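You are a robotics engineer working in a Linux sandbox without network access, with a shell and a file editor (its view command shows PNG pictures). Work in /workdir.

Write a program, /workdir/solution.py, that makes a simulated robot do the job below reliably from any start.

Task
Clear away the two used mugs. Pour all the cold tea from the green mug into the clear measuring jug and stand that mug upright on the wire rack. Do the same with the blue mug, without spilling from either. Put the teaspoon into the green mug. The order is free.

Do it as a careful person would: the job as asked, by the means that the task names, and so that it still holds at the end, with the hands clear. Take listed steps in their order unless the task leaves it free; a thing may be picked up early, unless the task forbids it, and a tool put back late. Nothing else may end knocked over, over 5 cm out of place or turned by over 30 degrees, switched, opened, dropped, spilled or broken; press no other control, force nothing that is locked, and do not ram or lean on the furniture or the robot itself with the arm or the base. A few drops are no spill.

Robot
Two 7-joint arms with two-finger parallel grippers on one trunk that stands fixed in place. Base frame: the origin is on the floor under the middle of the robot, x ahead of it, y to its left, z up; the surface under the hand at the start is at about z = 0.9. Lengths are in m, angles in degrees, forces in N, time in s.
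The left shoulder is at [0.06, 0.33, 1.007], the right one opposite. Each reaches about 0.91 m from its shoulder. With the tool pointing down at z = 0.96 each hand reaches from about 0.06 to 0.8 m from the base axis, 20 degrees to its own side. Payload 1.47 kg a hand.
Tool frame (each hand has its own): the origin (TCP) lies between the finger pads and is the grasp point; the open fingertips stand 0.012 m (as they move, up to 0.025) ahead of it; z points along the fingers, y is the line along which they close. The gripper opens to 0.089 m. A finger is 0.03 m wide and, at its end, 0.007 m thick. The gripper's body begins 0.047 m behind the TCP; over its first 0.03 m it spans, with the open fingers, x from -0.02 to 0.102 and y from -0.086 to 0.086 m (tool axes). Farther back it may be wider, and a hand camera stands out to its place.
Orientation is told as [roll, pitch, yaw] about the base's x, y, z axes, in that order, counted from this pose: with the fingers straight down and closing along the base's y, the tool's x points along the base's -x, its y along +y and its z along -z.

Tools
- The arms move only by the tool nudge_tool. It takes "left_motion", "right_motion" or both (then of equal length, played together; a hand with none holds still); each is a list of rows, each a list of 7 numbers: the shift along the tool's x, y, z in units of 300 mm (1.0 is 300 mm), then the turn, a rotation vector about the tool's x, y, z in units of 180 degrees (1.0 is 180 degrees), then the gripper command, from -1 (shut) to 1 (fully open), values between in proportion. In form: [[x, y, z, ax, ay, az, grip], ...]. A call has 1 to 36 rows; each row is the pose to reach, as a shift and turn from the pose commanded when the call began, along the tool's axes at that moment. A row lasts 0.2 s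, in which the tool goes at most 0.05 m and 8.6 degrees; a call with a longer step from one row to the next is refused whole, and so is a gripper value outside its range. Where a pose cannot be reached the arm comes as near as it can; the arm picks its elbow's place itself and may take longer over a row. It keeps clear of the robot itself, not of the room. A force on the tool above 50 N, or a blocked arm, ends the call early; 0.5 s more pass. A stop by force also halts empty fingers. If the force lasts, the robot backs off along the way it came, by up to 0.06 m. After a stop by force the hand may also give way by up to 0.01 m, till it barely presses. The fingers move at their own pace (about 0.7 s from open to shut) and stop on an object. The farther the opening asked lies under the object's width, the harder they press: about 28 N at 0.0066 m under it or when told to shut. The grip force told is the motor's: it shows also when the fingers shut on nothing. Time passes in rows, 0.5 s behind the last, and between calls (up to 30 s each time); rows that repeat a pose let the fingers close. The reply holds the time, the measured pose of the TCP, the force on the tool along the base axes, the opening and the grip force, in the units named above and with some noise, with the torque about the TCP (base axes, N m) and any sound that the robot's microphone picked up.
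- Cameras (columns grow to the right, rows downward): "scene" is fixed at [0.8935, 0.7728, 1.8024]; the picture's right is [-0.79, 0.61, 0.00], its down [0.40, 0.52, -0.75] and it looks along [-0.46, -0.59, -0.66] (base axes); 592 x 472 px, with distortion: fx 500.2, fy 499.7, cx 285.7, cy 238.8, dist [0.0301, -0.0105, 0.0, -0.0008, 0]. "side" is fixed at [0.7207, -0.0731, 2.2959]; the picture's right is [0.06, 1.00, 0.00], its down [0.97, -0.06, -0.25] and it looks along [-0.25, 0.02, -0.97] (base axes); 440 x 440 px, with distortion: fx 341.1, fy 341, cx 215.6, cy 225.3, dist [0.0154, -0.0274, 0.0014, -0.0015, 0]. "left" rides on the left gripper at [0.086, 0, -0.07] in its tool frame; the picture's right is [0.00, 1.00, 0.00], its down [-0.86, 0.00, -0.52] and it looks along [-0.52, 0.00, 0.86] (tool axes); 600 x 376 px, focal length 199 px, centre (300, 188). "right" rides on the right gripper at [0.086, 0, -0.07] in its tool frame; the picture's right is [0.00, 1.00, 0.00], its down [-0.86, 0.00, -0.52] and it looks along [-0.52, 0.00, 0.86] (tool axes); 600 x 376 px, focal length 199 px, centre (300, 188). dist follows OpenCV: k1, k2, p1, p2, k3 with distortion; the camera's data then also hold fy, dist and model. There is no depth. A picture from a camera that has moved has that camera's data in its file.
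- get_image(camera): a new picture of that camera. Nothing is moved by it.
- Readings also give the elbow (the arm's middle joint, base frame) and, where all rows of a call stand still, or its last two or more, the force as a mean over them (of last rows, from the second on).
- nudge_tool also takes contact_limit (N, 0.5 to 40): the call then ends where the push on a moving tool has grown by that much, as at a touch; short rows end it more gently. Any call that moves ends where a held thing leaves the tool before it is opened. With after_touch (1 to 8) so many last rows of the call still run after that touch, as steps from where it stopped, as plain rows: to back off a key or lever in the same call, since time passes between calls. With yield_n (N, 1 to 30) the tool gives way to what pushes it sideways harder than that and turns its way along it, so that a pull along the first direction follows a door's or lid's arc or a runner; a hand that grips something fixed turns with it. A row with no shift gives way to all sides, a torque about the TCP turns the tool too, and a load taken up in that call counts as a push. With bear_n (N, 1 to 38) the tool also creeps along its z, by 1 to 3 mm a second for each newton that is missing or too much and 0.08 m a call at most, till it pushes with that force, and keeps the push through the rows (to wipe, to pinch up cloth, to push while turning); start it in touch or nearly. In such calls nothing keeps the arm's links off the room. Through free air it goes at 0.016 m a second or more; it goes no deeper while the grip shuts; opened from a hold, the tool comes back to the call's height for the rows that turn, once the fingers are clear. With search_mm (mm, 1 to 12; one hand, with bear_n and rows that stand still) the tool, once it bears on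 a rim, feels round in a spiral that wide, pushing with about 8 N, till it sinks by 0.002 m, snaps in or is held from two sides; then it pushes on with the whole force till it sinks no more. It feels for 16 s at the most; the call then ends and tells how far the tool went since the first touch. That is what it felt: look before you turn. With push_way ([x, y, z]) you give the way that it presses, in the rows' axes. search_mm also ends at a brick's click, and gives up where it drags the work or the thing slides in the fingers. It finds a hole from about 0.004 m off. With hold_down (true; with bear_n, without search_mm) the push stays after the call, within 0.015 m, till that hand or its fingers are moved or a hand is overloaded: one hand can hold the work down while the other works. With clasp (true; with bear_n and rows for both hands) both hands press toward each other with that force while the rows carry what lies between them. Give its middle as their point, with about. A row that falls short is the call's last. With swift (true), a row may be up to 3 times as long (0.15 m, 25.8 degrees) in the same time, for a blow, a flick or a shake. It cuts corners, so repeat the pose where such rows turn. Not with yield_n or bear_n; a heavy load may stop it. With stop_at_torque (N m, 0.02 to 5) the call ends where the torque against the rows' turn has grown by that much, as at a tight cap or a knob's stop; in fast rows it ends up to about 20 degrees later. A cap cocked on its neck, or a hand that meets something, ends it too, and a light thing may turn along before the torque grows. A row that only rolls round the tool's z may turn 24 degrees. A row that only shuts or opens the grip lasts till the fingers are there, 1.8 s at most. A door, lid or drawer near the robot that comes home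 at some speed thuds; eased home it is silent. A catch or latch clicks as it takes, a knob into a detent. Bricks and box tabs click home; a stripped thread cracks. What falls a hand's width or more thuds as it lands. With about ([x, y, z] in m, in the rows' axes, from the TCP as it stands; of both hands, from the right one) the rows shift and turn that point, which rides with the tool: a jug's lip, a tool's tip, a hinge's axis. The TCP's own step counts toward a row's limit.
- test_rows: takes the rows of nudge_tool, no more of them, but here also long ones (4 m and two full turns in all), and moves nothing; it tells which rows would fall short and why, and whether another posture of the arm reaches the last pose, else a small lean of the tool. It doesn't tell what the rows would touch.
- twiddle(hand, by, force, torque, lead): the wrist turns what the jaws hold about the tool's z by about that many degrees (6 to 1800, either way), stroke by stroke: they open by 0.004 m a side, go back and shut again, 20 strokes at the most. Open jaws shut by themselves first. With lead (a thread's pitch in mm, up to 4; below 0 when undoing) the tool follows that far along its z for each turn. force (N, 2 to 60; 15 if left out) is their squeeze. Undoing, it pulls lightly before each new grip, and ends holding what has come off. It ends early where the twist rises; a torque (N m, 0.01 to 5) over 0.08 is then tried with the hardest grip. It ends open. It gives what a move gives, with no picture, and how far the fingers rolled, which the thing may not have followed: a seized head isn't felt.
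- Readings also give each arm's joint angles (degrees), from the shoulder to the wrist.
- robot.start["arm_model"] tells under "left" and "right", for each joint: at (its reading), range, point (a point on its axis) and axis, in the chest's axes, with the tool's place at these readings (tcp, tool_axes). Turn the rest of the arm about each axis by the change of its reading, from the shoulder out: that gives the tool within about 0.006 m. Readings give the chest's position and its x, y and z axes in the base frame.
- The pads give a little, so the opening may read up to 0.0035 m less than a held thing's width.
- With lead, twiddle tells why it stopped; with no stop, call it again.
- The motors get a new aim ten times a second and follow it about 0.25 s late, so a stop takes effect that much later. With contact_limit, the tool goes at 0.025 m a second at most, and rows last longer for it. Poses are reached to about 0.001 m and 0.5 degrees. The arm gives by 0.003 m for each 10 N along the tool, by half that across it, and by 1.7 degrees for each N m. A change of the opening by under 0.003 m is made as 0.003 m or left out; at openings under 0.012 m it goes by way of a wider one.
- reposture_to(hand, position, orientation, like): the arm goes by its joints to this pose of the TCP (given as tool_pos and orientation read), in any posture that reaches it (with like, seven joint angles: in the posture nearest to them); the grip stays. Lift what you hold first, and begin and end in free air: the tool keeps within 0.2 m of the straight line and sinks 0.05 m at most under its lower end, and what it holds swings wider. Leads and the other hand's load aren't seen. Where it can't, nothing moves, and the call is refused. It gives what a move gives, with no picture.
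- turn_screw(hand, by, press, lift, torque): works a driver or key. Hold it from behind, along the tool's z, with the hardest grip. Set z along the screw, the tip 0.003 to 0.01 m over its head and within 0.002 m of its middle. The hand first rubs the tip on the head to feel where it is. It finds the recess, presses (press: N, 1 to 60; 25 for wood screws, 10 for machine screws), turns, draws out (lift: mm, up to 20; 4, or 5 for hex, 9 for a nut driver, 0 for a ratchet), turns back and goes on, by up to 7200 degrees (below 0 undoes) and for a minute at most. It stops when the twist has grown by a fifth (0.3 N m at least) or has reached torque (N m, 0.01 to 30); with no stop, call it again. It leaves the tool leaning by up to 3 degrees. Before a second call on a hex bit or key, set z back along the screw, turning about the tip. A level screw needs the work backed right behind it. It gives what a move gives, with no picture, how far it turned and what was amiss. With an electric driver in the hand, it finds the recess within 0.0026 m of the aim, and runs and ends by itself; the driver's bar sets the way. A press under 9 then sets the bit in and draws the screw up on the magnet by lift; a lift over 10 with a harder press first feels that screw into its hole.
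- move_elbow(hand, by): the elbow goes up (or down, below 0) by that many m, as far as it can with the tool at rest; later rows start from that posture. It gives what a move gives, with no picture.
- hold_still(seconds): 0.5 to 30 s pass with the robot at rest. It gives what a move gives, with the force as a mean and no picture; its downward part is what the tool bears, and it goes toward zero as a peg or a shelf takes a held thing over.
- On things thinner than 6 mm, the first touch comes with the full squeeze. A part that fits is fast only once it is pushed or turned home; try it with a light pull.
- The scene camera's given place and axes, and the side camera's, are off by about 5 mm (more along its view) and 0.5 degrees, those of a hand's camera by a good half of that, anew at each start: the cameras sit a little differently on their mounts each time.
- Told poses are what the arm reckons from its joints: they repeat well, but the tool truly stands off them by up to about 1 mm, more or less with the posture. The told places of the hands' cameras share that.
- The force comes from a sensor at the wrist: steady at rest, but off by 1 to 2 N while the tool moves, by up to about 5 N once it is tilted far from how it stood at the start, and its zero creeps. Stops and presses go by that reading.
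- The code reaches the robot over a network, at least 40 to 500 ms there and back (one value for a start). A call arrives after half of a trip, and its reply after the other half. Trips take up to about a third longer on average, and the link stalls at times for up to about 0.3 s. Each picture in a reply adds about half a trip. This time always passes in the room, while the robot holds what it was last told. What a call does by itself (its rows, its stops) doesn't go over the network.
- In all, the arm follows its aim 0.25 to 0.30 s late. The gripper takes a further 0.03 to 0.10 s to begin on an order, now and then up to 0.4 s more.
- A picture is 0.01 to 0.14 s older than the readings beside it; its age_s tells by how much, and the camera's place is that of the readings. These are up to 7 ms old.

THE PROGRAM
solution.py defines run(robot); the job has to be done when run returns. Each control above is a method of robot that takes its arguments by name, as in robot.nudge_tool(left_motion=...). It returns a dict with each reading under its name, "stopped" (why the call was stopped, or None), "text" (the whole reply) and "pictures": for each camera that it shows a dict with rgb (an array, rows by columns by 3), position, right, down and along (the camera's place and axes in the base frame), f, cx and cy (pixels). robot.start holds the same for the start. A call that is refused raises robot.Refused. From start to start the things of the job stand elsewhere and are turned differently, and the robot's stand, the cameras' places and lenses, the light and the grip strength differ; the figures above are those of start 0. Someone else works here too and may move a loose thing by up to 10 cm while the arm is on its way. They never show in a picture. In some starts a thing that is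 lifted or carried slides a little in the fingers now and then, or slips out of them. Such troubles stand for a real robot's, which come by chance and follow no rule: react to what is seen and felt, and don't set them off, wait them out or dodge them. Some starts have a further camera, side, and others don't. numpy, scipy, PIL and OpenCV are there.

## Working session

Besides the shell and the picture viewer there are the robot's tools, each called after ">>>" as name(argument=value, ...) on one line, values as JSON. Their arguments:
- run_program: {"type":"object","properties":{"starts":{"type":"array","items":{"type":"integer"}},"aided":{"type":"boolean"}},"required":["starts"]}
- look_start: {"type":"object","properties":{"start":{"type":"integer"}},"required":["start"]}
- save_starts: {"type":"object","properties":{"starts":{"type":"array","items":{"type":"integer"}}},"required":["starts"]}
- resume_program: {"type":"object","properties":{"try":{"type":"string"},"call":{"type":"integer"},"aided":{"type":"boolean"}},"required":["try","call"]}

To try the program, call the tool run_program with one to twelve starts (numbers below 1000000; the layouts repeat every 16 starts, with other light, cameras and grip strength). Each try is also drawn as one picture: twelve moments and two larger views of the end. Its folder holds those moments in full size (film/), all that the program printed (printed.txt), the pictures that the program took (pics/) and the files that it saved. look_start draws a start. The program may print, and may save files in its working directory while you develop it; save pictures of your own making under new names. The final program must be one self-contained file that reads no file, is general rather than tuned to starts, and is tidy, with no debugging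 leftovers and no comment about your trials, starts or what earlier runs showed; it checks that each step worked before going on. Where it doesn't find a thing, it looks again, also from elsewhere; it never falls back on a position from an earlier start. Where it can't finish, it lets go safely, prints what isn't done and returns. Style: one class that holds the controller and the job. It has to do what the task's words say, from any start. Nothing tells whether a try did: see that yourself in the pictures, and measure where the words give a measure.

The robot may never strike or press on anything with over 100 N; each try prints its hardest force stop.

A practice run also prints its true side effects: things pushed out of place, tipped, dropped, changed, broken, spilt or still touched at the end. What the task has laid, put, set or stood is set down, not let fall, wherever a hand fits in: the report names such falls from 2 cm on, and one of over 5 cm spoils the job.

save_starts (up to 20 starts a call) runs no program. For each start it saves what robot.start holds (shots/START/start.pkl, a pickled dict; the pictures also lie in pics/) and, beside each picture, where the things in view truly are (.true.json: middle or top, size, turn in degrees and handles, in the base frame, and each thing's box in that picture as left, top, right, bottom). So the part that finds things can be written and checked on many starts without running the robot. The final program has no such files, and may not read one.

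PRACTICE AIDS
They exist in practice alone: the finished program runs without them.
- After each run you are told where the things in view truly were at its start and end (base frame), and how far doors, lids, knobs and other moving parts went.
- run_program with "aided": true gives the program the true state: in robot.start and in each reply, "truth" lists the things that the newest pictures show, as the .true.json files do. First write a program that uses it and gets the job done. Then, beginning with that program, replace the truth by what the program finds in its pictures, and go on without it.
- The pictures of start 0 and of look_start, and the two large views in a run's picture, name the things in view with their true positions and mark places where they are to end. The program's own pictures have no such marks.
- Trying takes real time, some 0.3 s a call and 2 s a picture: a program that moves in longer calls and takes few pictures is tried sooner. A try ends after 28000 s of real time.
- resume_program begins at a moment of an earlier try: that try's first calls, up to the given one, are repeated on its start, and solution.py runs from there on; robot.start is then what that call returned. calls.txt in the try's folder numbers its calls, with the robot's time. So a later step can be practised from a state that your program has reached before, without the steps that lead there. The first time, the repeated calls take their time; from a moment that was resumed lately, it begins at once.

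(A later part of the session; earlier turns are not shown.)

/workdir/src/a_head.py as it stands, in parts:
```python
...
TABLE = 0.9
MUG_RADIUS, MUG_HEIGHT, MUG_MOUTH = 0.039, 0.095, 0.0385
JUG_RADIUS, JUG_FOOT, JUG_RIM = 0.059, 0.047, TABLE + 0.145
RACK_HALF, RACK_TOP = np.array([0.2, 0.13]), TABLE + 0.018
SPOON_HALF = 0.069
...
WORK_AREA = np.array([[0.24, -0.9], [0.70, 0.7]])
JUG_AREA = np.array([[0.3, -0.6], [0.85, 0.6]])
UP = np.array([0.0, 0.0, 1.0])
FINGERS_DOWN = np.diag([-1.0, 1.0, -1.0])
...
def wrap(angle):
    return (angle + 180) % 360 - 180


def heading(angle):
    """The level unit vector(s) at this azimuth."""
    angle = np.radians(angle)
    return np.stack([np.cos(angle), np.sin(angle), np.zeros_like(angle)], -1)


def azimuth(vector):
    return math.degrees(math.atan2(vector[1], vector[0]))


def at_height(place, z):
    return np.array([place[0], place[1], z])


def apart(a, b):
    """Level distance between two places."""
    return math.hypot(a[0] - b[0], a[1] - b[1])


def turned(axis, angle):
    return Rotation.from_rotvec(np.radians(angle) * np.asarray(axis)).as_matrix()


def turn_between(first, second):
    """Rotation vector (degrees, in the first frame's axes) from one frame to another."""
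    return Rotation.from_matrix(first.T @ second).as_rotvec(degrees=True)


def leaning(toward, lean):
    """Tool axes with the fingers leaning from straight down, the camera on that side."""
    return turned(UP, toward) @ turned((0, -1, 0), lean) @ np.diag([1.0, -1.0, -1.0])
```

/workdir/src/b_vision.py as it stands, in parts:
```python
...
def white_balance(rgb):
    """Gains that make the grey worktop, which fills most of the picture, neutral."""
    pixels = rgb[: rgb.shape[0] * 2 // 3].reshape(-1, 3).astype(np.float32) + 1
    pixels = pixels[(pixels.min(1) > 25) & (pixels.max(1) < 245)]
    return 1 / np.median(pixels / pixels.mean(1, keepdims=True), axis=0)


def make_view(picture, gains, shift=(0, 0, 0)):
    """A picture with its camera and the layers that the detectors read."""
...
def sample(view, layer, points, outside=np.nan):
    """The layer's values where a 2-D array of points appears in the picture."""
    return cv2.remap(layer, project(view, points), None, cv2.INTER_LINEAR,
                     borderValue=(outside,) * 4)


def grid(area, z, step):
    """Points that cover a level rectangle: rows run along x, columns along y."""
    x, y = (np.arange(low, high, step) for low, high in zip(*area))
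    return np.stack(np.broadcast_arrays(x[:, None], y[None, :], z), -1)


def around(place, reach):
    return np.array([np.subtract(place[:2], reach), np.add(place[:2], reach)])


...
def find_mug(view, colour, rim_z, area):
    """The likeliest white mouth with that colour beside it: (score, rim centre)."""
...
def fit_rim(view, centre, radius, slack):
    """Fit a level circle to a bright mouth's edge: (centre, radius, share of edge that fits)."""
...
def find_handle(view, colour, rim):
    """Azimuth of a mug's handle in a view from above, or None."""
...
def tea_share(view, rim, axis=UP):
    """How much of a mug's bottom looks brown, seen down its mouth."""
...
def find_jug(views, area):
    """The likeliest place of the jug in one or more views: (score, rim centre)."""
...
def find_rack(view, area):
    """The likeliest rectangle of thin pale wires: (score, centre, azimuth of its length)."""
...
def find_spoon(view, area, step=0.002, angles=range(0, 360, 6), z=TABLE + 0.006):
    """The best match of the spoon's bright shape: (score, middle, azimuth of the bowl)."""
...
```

```bash
cd /workdir; cat >> src/b_vision.py <<'E'
def bare_room(view, area):
    """Points on the worktop and how far each lies from anything that is not bare stone."""
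    step = 0.004
    points = grid(area + [[-0.1], [0.1]], TABLE, step)
    light = sample(view, cv2.GaussianBlur(view.light, (0, 0), 1.5), points, 9)
    tint = sample(view, view.tint, points, 1)
    stone = np.median(light[light < 8])
    bare = (light < stone + 0.45) & (cv2.blur(light, (5, 5)) > stone - 0.45) & (tint < 0.2)
    room = cv2.distanceTransform(np.uint8(bare), cv2.DIST_L2, 5) * step
    return points[25:-25:4, 25:-25:4].reshape(-1, 3), room[25:-25:4, 25:-25:4].ravel()


E
cat > src/c_plan.py <<'E'
# ---------------------------------------------------------------- planning

HANDS = ("left", "right")
SIDE = {"left": 1, "right": -1}
OTHER = {"left": "right", "right": "left"}
SHOULDER = {hand: np.array([0.06, 0.33 * SIDE[hand], 1.007]) for hand in HANDS}
LEAN = 45.0                 # of the fingers, from straight down
CRUISE = 1.15               # TCP height at which a held thing clears the jug
OPEN, SPOON_GAP = 0.089, 0.034
GRIP_DEPTH = 0.018          # of the TCP under a mug's rim
FINGERTIP = 0.025           # ahead of the TCP, fingers nearly shut
SPOON_LEAN = -23.0          # the lean at which a held spoon hangs steeply enough
FULL_TILT = 105.0
# Where a hand stands to look: x, distance to its own side, height, turn to the middle.
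LOOKOUTS = ((0.35, 0.30, 1.24, 5), (0.40, 0.04, 1.24, 25), (0.33, 0.52, 1.24, -15),
            (0.50, 0.25, 1.26, 0))
PARKED = (0.28, 0.62, 1.26, -45)
# The hand as boxes in the tool frame: fingers, links, body, side box, camera.
HAND_BOXES = (((-0.015, 0.015), (-1, 1), (-0.045, 0.016)),
              ((-0.02, 0.02), (-0.086, 0.086), (-0.09, -0.047)),
              ((-0.04, 0.04), (-0.052, 0.052), (-0.25, -0.05)),
              ((-0.07, -0.04), (-0.02, 0.02), (-0.12, -0.065)),
              ((0.068, 0.104), (-0.018, 0.018), (-0.10, -0.056)))


def outward(hand, place):
    """Azimuth from the hand's shoulder to a place."""
    return azimuth(np.subtract(place[:2], SHOULDER[hand][:2]))


def stance(position, toward, lean=LEAN):
    """A tool pose whose closing line is level: x, y, z, azimuth of the camera side, lean."""
    return np.array([*position, toward, lean], float)


def raised(at, by):
    return at + [0, 0, by, 0, 0]


def pose_of(at):
    return at[:3], leaning(at[3], at[4])


def station(hand, entry):
    x, side, z, inward = entry
    return stance((x, side * SIDE[hand], z), -inward * SIDE[hand])


def route(stances, step=0.045, turn=8.0):
    """Poses through the stances, at most a step and a turn apart, easing in and out."""
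    stances = np.array(stances)
    legs = np.diff(stances, axis=0)
    effort = np.maximum(np.linalg.norm(legs[:, :3], axis=1) / step,
                        np.linalg.norm(legs[:, 3:], axis=1) / turn)
    marks = np.concatenate([[0], np.cumsum(effort + 1e-6)])
    count = math.ceil(marks[-1]) + 2
    pace = np.minimum(np.minimum(np.arange(1, count + 1), np.arange(count, 0, -1)), 3)
    progress = np.cumsum(pace) / pace.sum() * marks[-1]
    return [pose_of(np.array([np.interp(done, marks, column) for column in stances.T]))
            for done in progress]


def overhead(start, goal):
    """Stances from one to another: up, across above everything, and down."""
    return [start, raised(start, max(CRUISE - start[2], 0)),
            raised(goal, max(CRUISE - goal[2], 0)), goal]


def wrist_of(hand, pose):
    """About where the arm's wrist lies for a tool pose."""
    position, axes = pose
    offset = heading(outward(hand, position)) + UP
    offset -= (offset @ axes[:, 2]) * axes[:, 2]
    return position - 0.247 * axes[:, 2] - 0.076 * offset / np.linalg.norm(offset)


def strain(hand, at):
    """How awkward a stance is for the arm; infinite where it is plainly out of reach."""
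    reach = np.linalg.norm(wrist_of(hand, pose_of(at)) - SHOULDER[hand])
    if not 0.16 < reach < 0.645:
        return math.inf
    twist = (at[3] - outward(hand, at)) / 120
    return twist ** 2 + 6 * max(0.3 - reach, 0) + 6 * max(reach - 0.57, 0)


def hand_shape(opening):
    """Points that fill the hand, in the tool frame."""
    boxes = np.array(HAND_BOXES, float)
    boxes[0, 1] *= opening / 2 + 0.012
    return np.array([point for box in boxes for point in itertools.product(
        *(np.linspace(low, high, 2 + int((high - low) / 0.025)) for low, high in box))])


def clearance(points, posts):
    """Least distance from the points to upright cylinders, each (top centre, radius)."""
    gaps = [np.hypot(np.maximum(np.linalg.norm(points[:, :2] - top[:2], axis=1) - radius, 0),
                     np.maximum(points[:, 2] - top[2], 0)).min() for top, radius in posts]
    return min(gaps, default=math.inf)


def pouring_pose(hold, jug, toward, side, tilt):
    """Tool pose that tilts a held mug with its lip just over the middle of the jug.

    The fingers keep pointing one way while the hand rolls. The lip lies between a
    finger and the front, and sinks as the mug's foot rises clear of the jug.
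    """
    lip = heading(side * np.interp(tilt, (45, FULL_TILT), (65, 45)))
    tipped = turned(np.cross(UP, lip), tilt)
    tool = leaning(0, hold.lean)
    swing = turned(UP, toward - azimuth(tipped @ tool[:, 2]))
    slope = math.radians(min(tilt, 90))
    height = 0.038 + 0.9 * math.cos(slope) * min(MUG_HEIGHT, 0.05 / max(math.sin(slope), 0.1))
    target = jug + height * UP - 0.012 * swing @ lip
    axes = swing @ tipped @ tool
    return target - swing @ tipped @ (MUG_RADIUS * lip) - axes @ hold.rim, axes


E
cat > src/d_job.py <<'E'
# --------------------------------------------------------------- the robot

class TeaClearer:
    """The controller and the job. A step that doesn't work raises RuntimeError."""

    def __init__(self, robot):
        self.robot = robot
        self.now = robot.start
        self.opening = dict.fromkeys(HANDS, OPEN)
        self.held = dict.fromkeys(HANDS)
        self.gains = {}
        self.camera_shift = {}
        self.jug = self.rack = None
        self.mugs = {colour: SimpleNamespace(colour=colour, rim=None, handle=None, empty=False,
                                             racked=False, hand=None, shunned=[])
                     for colour in ("blue", "green")}
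        self.spoon_stowed = False

    # ---- moving

    def pose(self, hand):
        axes = Rotation.from_euler("xyz", self.now[f"{hand}_orientation"], degrees=True)
        return np.array(self.now[f"{hand}_tool_pos"]), axes.as_matrix() @ FINGERS_DOWN

    def stance(self, hand):
        """The present stance; the last joint tells which way round the hand has turned."""
        position, axes = self.pose(hand)
        guess = outward(hand, position) + SIDE[hand] * self.now[f"{hand}_joint angles"][6]
        toward = guess + wrap(azimuth(axes[:, 1]) + 90 - guess)
        lean = math.degrees(math.atan2(axes[:, 2] @ heading(toward), -axes[2, 2]))
        return stance(position, toward, lean)

    def width(self, hand):
        return self.now[f"{hand}_grip_width"]

    def rows(self, hand, poses):
        origin, frame = self.pose(hand)
        grip = 2 * self.opening[hand] / OPEN - 1
        return {f"{hand}_motion": [
            [*((position - origin) @ frame / 0.3).tolist(),
             *(turn_between(frame, axes) / 180).tolist(), grip] for position, axes in poses]}

    def reaches(self, hand, poses):
        """Whether the arm could go through the poses from where it is."""
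        picked = np.unique(np.linspace(0, len(poses) - 1, 36).round().astype(int))
        reply = self.robot.test_rows(**self.rows(hand, [poses[index] for index in picked]))
        return "row" not in str(reply.get(f"{hand} hand would fall short", "")).split()[:1] \
            and "short by" not in reply["text"]

    def follow(self, hand, poses, touch=None):
        """Go through the poses. With a touch force, tells whether a touch ended the move."""
        options = {"contact_limit": touch} if touch else {}
        for part in np.array_split(np.arange(len(poses)), math.ceil(len(poses) / 36)):
            rows = self.rows(hand, [poses[index] for index in part])
            self.now = self.robot.nudge_tool(**rows, **options)
            self.check_hold(hand)
            if self.now["stopped"]:
                if touch:
                    return True
                raise RuntimeError(f"the {hand} hand was {self.now['stopped']}")
            position, axes = self.pose(hand)
            goal, goal_axes = poses[part[-1]]
            if (np.linalg.norm(position - goal) > 0.008
                    or np.linalg.norm(turn_between(axes, goal_axes)) > 4):
                raise RuntimeError(f"the {hand} hand fell short of its goal")
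        return False

    def move(self, hand, *stances):
        pace = (0.032, 6.0) if self.held[hand] else (0.045, 8.0)
        self.follow(hand, route([self.stance(hand), *stances], *pace))

    def feel(self, hand, goal, force, step=0.003):
        """Creep toward a stance; tells whether something was touched on the way."""
        return self.follow(hand, route([self.stance(hand), goal], step, 1.0), touch=force)

    def travel(self, hand, goal):
        self.make_way(hand)
        self.move(hand, *overhead(self.stance(hand), goal)[1:])

    def park(self, hand):
        goal = station(hand, PARKED)
        if np.linalg.norm(self.pose(hand)[0] - goal[:3]) > 0.02:
            self.move(hand, *overhead(self.stance(hand), goal)[1:])

    def make_way(self, hand):
        self.park(OTHER[hand])

    def set_fingers(self, hand, opening):
        self.opening[hand] = opening
        self.held[hand] = None
        self.now = self.robot.nudge_tool(**self.rows(hand, [self.pose(hand)]))

    def check_hold(self, hand):
        hold = self.held[hand]
        if hold and self.width(hand) < hold.least:
            self.held[hand] = None
            raise RuntimeError(f"the {hold.name} slipped out of the {hand} hand")

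    def unfold(self):
        """Move the hands apart, then turn their cameras outward."""
        ways = {}
        for hand in HANDS:
            start = self.stance(hand)
            spread = stance((0.36, 0.3 * SIDE[hand], 1.25), start[3], 0)
            half = stance(spread[:3], -90 * SIDE[hand], 0)
            ways[hand] = route([start, spread, half, station(hand, LOOKOUTS[0])])
        count = max(map(len, ways.values()))
        for first in range(0, count, 36):
            rows = {}
            for hand, way in ways.items():
                rows |= self.rows(hand, (way + way[-1:] * count)[first:min(first + 36, count)])
            self.now = self.robot.nudge_tool(**rows)

    def choose(self, hand, options, tries=14):
        """The cheapest option (cost, stances, result) whose stances the arm can go through."""
        self.make_way(hand)
        options = sorted((option for option in options if option[0] < math.inf),
                         key=lambda option: option[0])
        failed = []
        for _, stances, result in options:
            if any(np.all(np.abs(stances[0] - other) < (0.03, 0.03, 1, 12, 5)) for other in failed):
                continue
            if self.reaches(hand, route(overhead(self.stance(hand), stances[0]) + stances[1:])):
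                return result
            failed.append(stances[0])
            if len(failed) == tries:
                break
        return None

    def posts(self, without=None):
        """The tall things that a hand has to keep clear of."""
        posts = [] if self.jug is None else [(self.jug, 0.08)]
        for mug in self.mugs.values():
            if mug is not without and mug.rim is not None:
                posts.append((mug.rim, MUG_RADIUS))
                if mug.handle is not None:
                    posts.append((mug.rim + 0.058 * heading(mug.handle) - 0.01 * UP, 0.02))
        return posts

    def crowding(self, hand, at, opening, posts, load=()):
        """A cost for a stance near tall things; infinite where the hand would touch one."""
        position, axes = pose_of(at)
        points = np.vstack([hand_shape(opening) @ axes.T + position, *load])
        gap = min(clearance(points, posts),
                  clearance(wrist_of(hand, (position, axes))[None], posts) - 0.075)
        return math.inf if gap < 0.008 else 25 * max(0.035 - gap, 0)

    # ---- looking

    def look(self, hand):
        picture = self.robot.get_image(camera=hand)["pictures"][hand]
        if hand not in self.gains:
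            self.gains[hand] = white_balance(picture["rgb"])
        shift = self.pose(hand)[1] @ self.camera_shift.get(hand, np.zeros(3))
        return make_view(picture, self.gains[hand], shift)

    def views(self, hand):
        """Pictures from one lookout after another, with this hand first."""
        for entry in LOOKOUTS:
            for looker in (hand, OTHER[hand]):
                self.travel(looker, station(looker, entry))
                yield self.look(looker)

    def peer(self, hand, place, back, height=1.2):
        """A picture of a place from above and a little before it."""
        toward = outward(hand, place)
        reach = np.clip(apart(place, SHOULDER[hand]) - back, 0.3, 0.7)
        self.travel(hand, stance(at_height(SHOULDER[hand] + reach * heading(toward), height),
                                 toward))
        return self.look(hand)

    def on_rack(self, place, margin):
        if self.rack is None:
            return False
        local = (at_height(place, RACK_TOP) - self.rack.centre) @ turned(UP, self.rack.angle)
        return bool(np.all(np.abs(local[:2]) < RACK_HALF - margin))

    def sight_jug(self, view, near, reach):
        """Update the jug's place from a close view; tells whether it was seen."""
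        score, rim = find_jug([view], around(near, reach))
        rim, radius, fit = fit_rim(view, rim, JUG_RADIUS, 0.012)
        if score < 0.4 or fit < 0.5 or abs(radius - JUG_RADIUS) > 0.006:
            return False
        self.jug = rim
        return True

    def locate_jug(self, hand, first_views=()):
        for views in itertools.chain(first_views, ([view] for view in self.views(hand))):
            score, place = find_jug(views, JUG_AREA)
            if score > 0.35 and self.sight_jug(self.peer(hand, place, 0.16), place, 0.14):
                return
        raise RuntimeError("the jug was not found")

    def sight_rack(self, view):
        score, centre, angle = find_rack(view, WORK_AREA)
        if score > 0.5:
            self.rack = SimpleNamespace(centre=centre, angle=angle)
        return score > 0.5

    def locate_rack(self, hand):
        if not any(self.sight_rack(view) for view in self.views(hand)):
            raise RuntimeError("the rack was not found")

    def spot_mug(self, mug, view, area=WORK_AREA):
        """The mug's rim as a view shows it, on the worktop or on the rack, or None."""
        found = [find_mug(view, mug.colour, floor + MUG_HEIGHT, area)
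                 for floor in (TABLE, RACK_TOP)]
        score, rim = found[self.on_rack(found[1][1], 0.0)]
        return rim if score > 0.5 else None

    def sight_mug(self, mug, view):
        """Update a mug from a view from above; tells whether it was seen."""
        rim = self.spot_mug(mug, view, around(mug.rim, 0.15))
        if rim is None:
            return False
        rim, radius, fit = fit_rim(view, rim, MUG_MOUTH, 0.006)
        if fit < 0.6 or abs(radius - MUG_MOUTH) > 0.004:
            return False
        handle = find_handle(view, mug.colour, rim)
        mug.rim, mug.handle = rim, mug.handle if handle is None else handle
        return True

    def hover_over(self, hand, mug, twist=0.0):
        """Look down on a mug, following it if it has been moved; returns the view."""
        for _ in range(4):
            toward = outward(hand, mug.rim)
            reach = min(apart(mug.rim, SHOULDER[hand]), 0.72)
            place = at_height(SHOULDER[hand] + reach * heading(toward), CRUISE)
            self.travel(hand, stance(place, toward + twist))
            before, view = mug.rim, self.look(hand)
            if not self.sight_mug(mug, view):
                break
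            if apart(before, mug.rim) < 0.03:
                return view
        return None

    def locate_mug(self, mug):
        """Find a mug and look at it from above; returns the hand that did and its view."""
        def guesses():
            if mug.rim is not None:
                yield mug.rim
            for view in self.views(mug.hand or "right"):
                yield self.spot_mug(mug, view)

        for rim in guesses():
            if rim is not None:
                mug.rim = rim
                hand = mug.hand or min(HANDS, key=lambda hand: apart(rim, SHOULDER[hand]))
                view = self.hover_over(hand, mug)
                if view is not None:
                    return hand, view
        mug.rim = None
        raise RuntimeError(f"the {mug.colour} mug was not found standing")

    def calibrate(self, hand, mug):
        """Find how far the camera sits off its mount from two looks with the hand turned."""
        self.camera_shift.pop(hand, None)
        for _ in range(3):
            frames, rims = [], []
            for twist in (-35, 35):
                if self.hover_over(hand, mug, twist) is None:
                    raise RuntimeError(f"the {mug.colour} mug is out of sight")
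                frames.append(turned(UP, self.stance(hand)[3])[:2, :2])
                rims.append(mug.rim[:2])
            offset = np.linalg.solve(frames[0] - frames[1], rims[1] - rims[0])
            if np.linalg.norm(offset) < 0.013:
                self.camera_shift[hand] = np.append(offset, 0) @ leaning(0, LEAN)
                mug.rim[:2] += frames[1] @ offset
                return
        raise RuntimeError(f"the {hand} camera's looks disagree")

    def survey(self):
        """First look round, with both hands at their lookouts."""
        views = [self.look(hand) for hand in HANDS]
        self.sight_rack(views[1])
        for mug in self.mugs.values():
            rims = (self.spot_mug(mug, view) for view in views)
            mug.rim = next((rim for rim in rims if rim is not None), None)
        self.locate_jug("right", [views])
        if self.rack is None:
            self.locate_rack("right")

    # ---- the mugs

    def mug_grasps(self, hand, mug):
        """Ways to straddle the mug with the handle ahead of the fingers or under the hand."""
        posts = self.posts(without=mug)
        for twist in range(-110, 111, 5):
            at = stance(mug.rim - GRIP_DEPTH * UP, outward(hand, mug.rim) + twist)
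            off = abs(wrap(mug.handle - at[3]))
            if 42 < off < 148 or any(abs(wrap(at[3] - old)) < 12 for old in mug.shunned):
                continue
            cost = strain(hand, at) + 0.3 * (min(off, 180 - off) / 40) ** 2 + 0.1 * (off > 90)
            yield cost + self.crowding(hand, at, OPEN, posts), [at], at

    def rim_in_hand(self, hand, mug):
        """Centre of the rim between the fingers, in the tool frame, and the view."""
        position, axes = self.pose(hand)
        view = self.look(hand)
        score, rim = find_mug(view, mug.colour, position[2] + GRIP_DEPTH, around(position, 0.08))
        rim, radius, fit = fit_rim(view, rim, MUG_MOUTH, 0.008)
        if score < 0.3 or fit < 0.6:
            return None, view
        rim = view.position + (rim - view.position) * MUG_MOUTH / radius
        return (rim - position) @ axes, view

    def pick_mug(self, hand, mug):
        for _ in range(4):
            if mug.handle is None:
                raise RuntimeError(f"the {mug.colour} mug's handle is out of sight")
            grasp = self.choose(hand, self.mug_grasps(hand, mug))
            if grasp is None:
                mug.hand, mug.shunned = OTHER[hand], []
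                raise RuntimeError(f"the {hand} hand has no way to the {mug.colour} mug")
            self.travel(hand, raised(grasp, 0.065))
            handle = mug.handle
            if not self.sight_mug(mug, self.look(hand)):
                raise RuntimeError(f"the {mug.colour} mug is gone from under the hand")
            if apart(mug.rim, grasp) < 0.012 and abs(wrap(mug.handle - handle)) < 10:
                break
            if self.hover_over(hand, mug) is None:
                raise RuntimeError(f"the {mug.colour} mug has been moved")
        else:
            raise RuntimeError(f"the {mug.colour} mug doesn't stay in its place")
        grasp[:2] = mug.rim[:2]
        self.move(hand, raised(grasp, 0.045))
        if self.feel(hand, grasp, 5, 0.005) and self.pose(hand)[0][2] > grasp[2] + 0.005:
            mug.shunned.append(grasp[3])
            raise RuntimeError(f"the {hand} hand met something over the {mug.colour} mug")
        seen, _ = self.rim_in_hand(hand, mug)
        if seen is None or apart(seen @ leaning(0, LEAN).T, (0, 0)) > 0.007:
            raise RuntimeError(f"the {mug.colour} mug is not between the fingers")
        rim = (mug.rim - self.pose(hand)[0]) @ self.pose(hand)[1]
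        self.set_fingers(hand, 0)
        if not 0.07 < self.width(hand) < 0.085:
            raise RuntimeError(f"the grip on the {mug.colour} mug failed")
        self.held[hand] = SimpleNamespace(
            name=f"{mug.colour} mug", least=0.06, mug=mug, rim=rim, lean=LEAN,
            bias=rim - seen, handle=wrap(mug.handle - grasp[3]))
        mug.shunned = []
        self.move(hand, raised(grasp, 0.03))
        self.check_seat(hand)

    def check_seat(self, hand):
        """See where the held mug sits now, as it may have slid; returns the view."""
        hold = self.held[hand]
        seen, view = self.rim_in_hand(hand, hold.mug)
        if seen is not None:
            hold.rim = seen + hold.bias
        return view

    def pouring_plan(self, hand):
        """A function from tilt to tool pose that the arm can follow, or None."""
        hold = self.held[hand]
        away = -1 if hold.handle > 0 else 1
        sides = (away, -away) if abs(hold.handle) > 90 else (away,)
        for twist, side in itertools.product((0, 20, -20, 40, -40), sides):
            toward = outward(hand, self.jug) + twist * side
            def plan(tilt, toward=toward, side=side, jug=self.jug):
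                return pouring_pose(hold, jug, toward, side, tilt)
            start = stance(plan(0)[0], toward, hold.lean)
            tilts = np.linspace(0, FULL_TILT, 15)
            if self.reaches(hand, route(overhead(self.stance(hand), start))[::2]
                            + [plan(tilt) for tilt in [*tilts, *tilts[::-2]]]):
                return plan, start
        return None

    def pour(self, hand):
        """Empty the held mug into the jug; tells whether this hand can do that."""
        mug = self.held[hand].mug
        for _ in range(5):
            if not self.sight_jug(self.peer(hand, self.jug, 0.2, CRUISE + 0.03), self.jug, 0.14):
                self.locate_jug(hand)
            self.check_seat(hand)
            found = self.pouring_plan(hand)
            if found is None:
                return False
            plan, start = found
            aim = self.jug
            self.travel(hand, start)
            self.follow(hand, [plan(tilt) for tilt in np.linspace(0, 48, 15)])
            steady = self.sight_jug(self.look(hand), aim, 0.03) and apart(aim, self.jug) < 0.012
            top = FULL_TILT if steady else 48
            if steady:
                self.follow(hand, [plan(tilt) for tilt in [*np.linspace(50, top, 27), *[top] * 9]])
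            self.follow(hand, [plan(tilt) for tilt in np.linspace(top, 0, int(top / 3.5))])
            view = self.check_seat(hand)
            position, axes = self.pose(hand)
            if steady and tea_share(view, position + axes @ self.held[hand].rim) < 0.1:
                mug.empty = True
                return True
        raise RuntimeError(f"tea is left in the {mug.colour} mug")

    def mug_settings(self, hand, places):
        """Ways to stand the held mug at one of the places, each (cost, foot centre)."""
        hold = self.held[hand]
        posts = self.posts(without=hold.mug)
        for (cost, foot), twist in itertools.product(places, range(-90, 91, 15)):
            toward, rim = outward(hand, foot) + twist, foot + MUG_HEIGHT * UP
            at = stance(rim - leaning(toward, hold.lean) @ hold.rim, toward, hold.lean)
            effort = cost + strain(hand, at)
            if effort < math.inf:
                load = (foot + MUG_RADIUS * heading(np.arange(0, 360, 30)),
                        foot + 0.08 * heading(toward + hold.handle))
                yield effort + self.crowding(hand, at, OPEN, posts, load), [at], at

    def rack_places(self, mug):
        """Places along the rack's middle: green toward the left arm, blue away from it."""
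        along = heading(self.rack.angle)
        along = along * np.sign(along[1] or 1)
        across = np.cross(along, UP)
        wish = 0.09 if mug.colour == "green" else -0.07
        return [(3 * abs(u - wish) + 6 * abs(v - 0.01), self.rack.centre + u * along + v * across)
                for u in np.arange(-0.13, 0.131, 0.02) for v in (-0.02, 0.01, 0.04)]

    def bare_places(self, hand, wish, radius):
        """Places on the bare worktop, near a wished one, that both hands reach."""
        for view in self.views(hand):
            points, room = bare_room(view, np.array([[0.36, -0.2], [0.58, 0.2]]))
            places = [(4 * apart(point, wish) + 10 * max(radius + 0.025 - free, 0), point)
                      for point, free in zip(points, room) if free > radius]
            if places:
                return sorted(places, key=lambda place: place[0])[:40]
        raise RuntimeError("there is no free place on the worktop")

    def set_mug_down(self, hand, at):
        """Lower the held mug till it stands, let go and rise."""
        hold = self.held[hand]
        rim = at[:3] + pose_of(at)[1] @ hold.rim
        self.travel(hand, raised(at, 0.04))
        self.check_seat(hand)
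        at = stance(rim - pose_of(at)[1] @ hold.rim, *at[3:])
        self.move(hand, raised(at, 0.014))
        for _ in range(3):
            touched = self.feel(hand, raised(at, -0.016), 3)
            if not touched or self.pose(hand)[0][2] < at[2] + 0.008:
                break
        if not touched:
            raise RuntimeError(f"nothing bears the {hold.name}")
        self.set_fingers(hand, OPEN)
        hold.mug.rim, hold.mug.handle = rim, at[3] + hold.handle
        self.move(hand, raised(self.stance(hand), 0.06))

    def stand_on_rack(self, hand):
        """Stand the held mug on the rack; tells whether this hand can do that."""
        mug = self.held[hand].mug
        if not any(option[0] < 1.2 for option in self.mug_settings(hand, self.rack_places(mug))):
            return False
        if not self.sight_rack(self.peer(hand, self.rack.centre, 0.25, 1.25)):
            self.locate_rack(hand)
        at = self.choose(hand, self.mug_settings(hand, self.rack_places(mug)))
        if at is not None:
            self.set_mug_down(hand, at)
        return at is not None

    def stand_on_worktop(self, hand):
        places = self.bare_places(hand, (0.46, -0.04 * SIDE[hand]), 0.055)
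        at = self.choose(hand, self.mug_settings(hand, places))
        if at is None:
            raise RuntimeError(f"there is no way to set the {self.held[hand].name} down")
        self.set_mug_down(hand, at)

    def clear_mug(self, mug):
        """Take the mug a step further; tells whether it stands empty on the rack."""
        hand, view = self.locate_mug(mug)
        mug.empty = mug.empty and tea_share(view, mug.rim) < 0.1
        mug.racked = mug.empty and self.on_rack(mug.rim, MUG_RADIUS + 0.01)
        if mug.racked:
            return True
        if hand not in self.camera_shift:
            self.calibrate(hand, mug)
        self.pick_mug(hand, mug)
        mug.hand = hand
        if not ((mug.empty or self.pour(hand)) and self.stand_on_rack(hand)):
            self.stand_on_worktop(hand)
            mug.hand = OTHER[hand]
        return False

    # ---- the spoon

    def sight_spoon(self, view, near, reach):
        """The spoon in a close view, as (middle, azimuth of the bowl), or None."""
        score, middle, angle = find_spoon(view, around(near, reach))
        if score < 0.6:
            return None
        angles = [angle + flip + change for flip in (0, 180) for change in range(-6, 7, 2)]
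        score, middle, angle = find_spoon(view, around(middle, 0.012), 0.001, angles)
        return (middle, angle) if score > 0.62 else None

    def locate_spoon(self, last=None):
        def guesses():
            if last is not None:
                yield last
            for entry in (1, 0, 2, 3):
                for hand in ("right", "left"):
                    self.travel(hand, station(hand, LOOKOUTS[entry]))
                    score, middle, _ = find_spoon(self.look(hand), WORK_AREA)
                    if score > 0.6:
                        yield middle

        for place in guesses():
            hand = "right" if apart(place, SHOULDER["right"]) < 0.7 else "left"
            spoon = self.sight_spoon(self.peer(hand, place, 0.06, CRUISE), place, 0.13)
            if spoon is not None:
                return spoon
        raise RuntimeError("the teaspoon was not found")

    def spoon_grasp(self, hand, spoon, lean, flip=0):
        """The stance whose lowest finger edge stands on the worktop beside the handle."""
        middle, angle = spoon
        toward = outward(hand, middle) + wrap(angle + flip - outward(hand, middle))
        edge = np.array([-0.015 if lean else 0.0, 0, FINGERTIP])
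        place = at_height(middle - (0.032 if lean else 0.028) * heading(angle), TABLE)
        return stance(place - leaning(toward, lean) @ edge, toward, lean)

    def spoon_cost(self, hand, at):
        if abs(at[3] - outward(hand, at)) > (75 if at[4] else 150):
            return math.inf
        return strain(hand, at) + self.crowding(hand, at, SPOON_GAP, self.posts())

    def pick_spoon(self, hand, spoon, lean, flip=0):
        grasp = self.spoon_grasp(hand, spoon, lean, flip)
        self.opening[hand] = OPEN
        self.travel(hand, raised(grasp, 0.07))
        seen = self.sight_spoon(self.look(hand), spoon[0], 0.03)
        if seen is None or apart(seen[0], spoon[0]) > 0.02 or abs(wrap(seen[1] - spoon[1])) > 15:
            raise RuntimeError("the teaspoon is not where it was seen")
        grasp = self.spoon_grasp(hand, seen, lean, flip)
        self.opening[hand] = SPOON_GAP
        self.move(hand, raised(grasp, 0.03), raised(grasp, 0.016))
        for _ in range(2):
            touched = self.feel(hand, raised(grasp, -0.008), 3, 0.002)
            if self.pose(hand)[0][2] < grasp[2] + 0.003:
                break
        else:
            raise RuntimeError("the fingers met something over the teaspoon")
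        self.move(hand, raised(self.stance(hand), 0.0025 if touched else 0))
        self.set_fingers(hand, 0)
        if not 0.003 < self.width(hand) < 0.022:
            raise RuntimeError("the grip on the teaspoon failed")
        position, axes = self.pose(hand)
        self.held[hand] = SimpleNamespace(
            name="teaspoon", least=0.0015, mug=None, level=self.stance(hand),
            middle=(seen[0] - position) @ axes, along=heading(seen[1]) @ axes)
        self.move(hand, raised(self.stance(hand), 0.03))
        self.look(hand)

    def lay_spoon(self, hand):
        """Lay the held spoon where the right hand can take it leaning; returns its place."""
        hold, options = self.held[hand], []
        bowl = azimuth(leaning(0, hold.level[4]) @ hold.along)
        self.move(hand, raised(self.stance(hand), CRUISE - self.pose(hand)[0][2]))
        for (cost, place), twist in itertools.product(
                self.bare_places(hand, (0.46, 0.06), 0.075)[:12], range(-60, 61, 15)):
            angle = outward("right", place) + twist
            toward = outward(hand, place) + wrap(angle - bowl - outward(hand, place))
            position = place - leaning(toward, hold.level[4]) @ hold.middle
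            at = stance(at_height(position, hold.level[2]), toward, hold.level[4])
            cost += self.spoon_cost("right", self.spoon_grasp("right", (place, angle), LEAN))
            options.append((cost + 0.3 * self.spoon_cost(hand, at), [at], (at, place)))
        chosen = self.choose(hand, options)
        if chosen is None:
            raise RuntimeError("there is no way to lay the teaspoon down")
        at, place = chosen
        self.travel(hand, raised(at, 0.02))
        self.feel(hand, at, 3)
        self.set_fingers(hand, SPOON_GAP)
        self.move(hand, raised(at, 0.05))
        self.opening[hand] = OPEN
        return place

    def turn_spoon(self, spoon):
        """Take the spoon from straight above and lay it handier; returns its new place."""
        options = [(hand, flip, self.spoon_grasp(hand, spoon, 0, flip))
                   for hand in HANDS for flip in (0, 180)]
        options.sort(key=lambda option: self.spoon_cost(option[0], option[2]))
        for hand, flip, at in options:
            if self.choose(hand, [(self.spoon_cost(hand, at), [at], True)]):
                self.pick_spoon(hand, spoon, 0, flip)
                return self.lay_spoon(hand)
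        raise RuntimeError("neither hand has a way to the teaspoon")

    def spoon_entries(self, hand, mug):
        """Ways to lower the held spoon, bowl first, to the bottom of a mug."""
        hold, posts = self.held[hand], self.posts(without=mug)
        tip = hold.middle + SPOON_HALF * hold.along
        for twist in range(-120, 121, 15):
            toward = outward(hand, mug.rim) + twist
            axes = leaning(toward, SPOON_LEAN)
            way = [stance(mug.rim + ahead * heading(toward) + height * UP - axes @ tip,
                          toward, SPOON_LEAN)
                   for ahead, height in ((0, 0.045), (0, 0), (0.012, 0.007 - MUG_HEIGHT))]
            cost = strain(hand, way[0]) + self.crowding(hand, way[-1], SPOON_GAP, posts)
            yield cost, way, way

    def drop_in_spoon(self, hand, mug):
        if self.hover_over(hand, mug) is None:
            self.locate_mug(mug)
        way = self.choose(hand, self.spoon_entries(hand, mug))
        if way is None:
            raise RuntimeError("there is no way to the green mug with the teaspoon")
        above, mouth, bottom = way
        self.travel(hand, above)
        self.look(hand)
        self.move(hand, raised(mouth, 0.015))
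        self.feel(hand, raised(bottom, -0.012), 2, 0.0045)
        self.look(hand)
        if self.pose(hand)[0][2] > bottom[2] + 0.02:
            raise RuntimeError("the teaspoon didn't reach the mug's bottom")
        self.set_fingers(hand, SPOON_GAP)
        at = self.stance(hand)
        self.move(hand, stance(at[:3] - 0.06 * pose_of(at)[1][:, 2], *at[3:]))
        self.opening[hand] = OPEN

    def stow_spoon(self):
        hand, mug, place = "right", self.mugs["green"], None
        for _ in range(3):
            spoon = self.locate_spoon(place)
            grasp = self.spoon_grasp(hand, spoon, LEAN)
            if self.choose(hand, [(self.spoon_cost(hand, grasp), [grasp], True)]):
                self.pick_spoon(hand, spoon, LEAN)
                self.drop_in_spoon(hand, mug)
                self.hover_over(hand, mug)
                self.spoon_stowed = True
                return True
            place = self.turn_spoon(spoon)
        return False

    # ---- the job

    def recover(self):
        """After a failed step: put down what is held and bring both hands up, open."""
        for hand in HANDS:
            hold = self.held[hand]
            if hold is None:
                self.set_fingers(hand, OPEN)
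            at = self.stance(hand)
            self.move(hand, raised(at, max(CRUISE - at[2], 0)))
            if hold and hold.mug:
                self.stand_on_worktop(hand)
            elif hold:
                self.lay_spoon(hand)

    def persist(self, step, *arguments, tries=7):
        """Repeat a step till it tells that it is done, recovering from what goes wrong."""
        for _ in range(tries):
            try:
                if step(*arguments) is not False:
                    return True
            except (RuntimeError, self.robot.Refused) as trouble:
                print(f"Trying again: {trouble}")
                self.recover()
        return False

    def work(self):
        self.unfold()
        if self.persist(self.survey, tries=2):
            for mug in self.mugs.values():
                self.persist(self.clear_mug, mug)
            if self.mugs["green"].racked:
                self.persist(self.stow_spoon)
        for hand in HANDS:
            self.park(hand)
        undone = [f"the {mug.colour} mug is not " + ("on the rack" if mug.empty else "emptied")
                  for mug in self.mugs.values() if not mug.racked]
        undone += [] if self.spoon_stowed else ["the teaspoon is not in the green mug"]
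        print("Not done: " + "; ".join(undone) if undone else "Done.")


def run(robot):
    TeaClearer(robot).work()
E
cat > dev/wrap.py <<'E'


# ======== development logging only
import pickle as _pk, sys as _sys, time as _time
_log = open('log.txt', 'w')
def _say(*a): print(*a, file=_log, flush=True)
def _f(x):
    if isinstance(x, np.ndarray): return np.round(x, 4).tolist() if x.size < 10 else 'arr'
    if isinstance(x, (float, np.floating)): return round(float(x), 4)
    if isinstance(x, (tuple, list)): return [_f(y) for y in x] if len(x) < 6 else 'list'
    if isinstance(x, SimpleNamespace): return getattr(x, 'colour', 'ns')
    if callable(x): return 'fn'
    return x
def _trace(name):
    fn = globals()[name]
    def g(*a, **k):
        r = fn(*a, **k); _say('      ', name, _f(r)); return r
    globals()[name] = g
for _n in ('find_mug', 'fit_rim', 'find_handle', 'tea_share', 'find_jug', 'find_rack', 'find_spoon', 'find_bowl', 'find_lying_mug', 'mug_slant', 'spoon_in_mug'):
    if _n in globals(): _trace(_n)
class _Spy:
    def __init__(s, robot):
        s.r = robot; s.start = robot.start; s.Refused = robot.Refused; s.n = 0; s.k = 0; s.now = robot.start; s.job = None
    def __getattr__(s, name):
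        def call(**k):
            s.n += 1
            who = []; fr = _sys._getframe(1)
            while fr:
                if isinstance(fr.f_locals.get('self'), TeaClearer) and fr.f_code.co_name not in ('look', 'follow', 'move', 'persist', 'work', 'g', '<genexpr>'): who.append(fr.f_code.co_name)
                fr = fr.f_back
            try: r = getattr(s.r, name)(**k)
            except s.Refused as e:
                _say(s.n, name, 'REFUSED', e, who); raise
            if name == 'get_image':
                s.k += 1
                j = s.job; h = k['camera']
                _pk.dump({**s.now, **r, 'gains': j.gains.get(h), 'shift': j.camera_shift.get(h), 'held': j.held.get(h)}, open(f"shot_{s.k:03d}_{h}_{'-'.join(who[:2])}.pkl", 'wb'))
                tr = [(t['name'][:3], t['centre'], t['yaw'], t['tilt']) for t in r.get('truth', []) if t['name'] in ('mug', 'teaspoon') and t['centre'][2] > 0.97]
                _say(s.n, f'  shot {s.k}', h, '<'.join(who[:3]), tr or '')
            elif name == 'test_rows':
                _say(s.n, '  test', r['text'][:150])
            else:
                s.now = r
                h = k.get('hand') or ('left' if 'left_motion' in k else 'right')
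                _say(s.n, r['t'], h, '<'.join(who[:3]), r[h + '_tool_pos'], 'q', [round(x) for x in r[h + '_joint angles']], 'F', r[h + '_wrist_force'], 'w', r[h + '_grip_width'], (r['stopped'] or '')[:110], [l for l in r['text'].split('\n') if 'sound' in l or 'heard' in l] or '')
            return r
        return call
_print = print
def print(*a, **k):
    _print(*a, **k)
    if 'file' not in k: _say('PRINT', *a)
def run(robot):
    spy = _Spy(robot); spy.job = TeaClearer(spy); spy.job.work()
    _say('shift', _f(list(spy.job.camera_shift.values())))
E
cat > build.sh <<'E'
#!/bin/bash
cd /workdir
cat src/a_head.py src/b_vision.py src/c_plan.py src/d_job.py > solution.py
[ "$1" = final ] || cat dev/wrap.py >> solution.py
python3 -c "import runpy; runpy.run_path('solution.py')"
E
chmod +x build.sh; ./build.sh
```

```text
(no output)
```

>>> run_program(starts=[1,0], aided=true)

```text
start 1: the program ran to its end; ended at 210 s after 110 calls; force stops 0; side effects: none; picture: runs/008_start1/film.png
truly, at the start (base frame, m): mug middle [0.465, 0.337, 0.947], turned -19.0 degrees; measuring jug middle [0.665, 0.07, 0.972], turned 0.0 degrees; rack top [0.5, -0.35, 0.918], turned -90.0 degrees; mug middle [0.396, -0.066, 0.947], turned 168.0 degrees; teaspoon middle [0.521, 0.078, 0.906], turned 73.0 degrees
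truly, at the end (base frame, m): mug middle [0.527, -0.266, 0.965], turned -23.0 degrees; measuring jug middle [0.665, 0.07, 0.972], turned 0.0 degrees; rack top [0.5, -0.35, 0.918], turned -90.0 degrees; mug middle [0.499, -0.426, 0.965], turned -164.0 degrees; teaspoon middle [0.493, -0.263, 0.986], turned 10.0 degrees
truly, parts that move: right cupboard drawer slides from 0 (shut) to 475 (open) mm: 0 at the start, 0 to 0 on the way, 0 at the end; top drawer slides from 0 (shut) to 475 (open) mm: 0 at the start, 0 to 0 on the way, 0 at the end; second drawer slides from 0 (shut) to 475 (open) mm: 0 at the start, 0 to 0 on the way, 0 at the end
Done.

start 0: the program ran to its end; ended at 377 s after 191 calls; force stops 0; side effects: none; picture: runs/008_start0/film.png
truly, at the start (base frame, m): mug middle [0.403, 0.49, 0.947], turned 137.0 degrees; measuring jug middle [0.665, 0.02, 0.972], turned 0.0 degrees; rack top [0.538, -0.573, 0.918], turned 90.0 degrees; mug middle [0.477, -0.102, 0.947], turned 90.0 degrees; teaspoon middle [0.487, 0.141, 0.906], turned -167.0 degrees
truly, at the end (base frame, m): mug middle [0.536, -0.473, 0.965], turned 138.0 degrees; measuring jug middle [0.665, 0.02, 0.972], turned 0.0 degrees; rack top [0.538, -0.573, 0.918], turned 90.0 degrees; mug middle [0.557, -0.648, 0.965], turned -15.0 degrees; teaspoon middle [0.487, 0.141, 0.906], turned -167.0 degrees; cooling rack middle [0.538, -0.573, 0.909], turned 90.0 degrees
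truly, parts that move: right cupboard drawer slides from 0 (shut) to 475 (open) mm: 0 at the start, 0 to 0 on the way, 0 at the end; kitchen scale tare button slides from 0 (shut) to 2 (open) mm: -0 at the start, -0 to -0 on the way, -0 at the end; top drawer slides from 0 (shut) to 475 (open) mm: 0 at the start, 0 to 0 on the way, 0 at the end
Trying again: the teaspoon is not where it was seen
Trying again: the teaspoon is not where it was seen
Trying again: the teaspoon is not where it was seen
Trying again: the teaspoon is not where it was seen
Trying again: the teaspoon is not where it was seen
Trying again: the teaspoon is not where it was seen
Trying again: the teaspoon is not where it was seen
Not done: the teaspoon is not in the green mug
```

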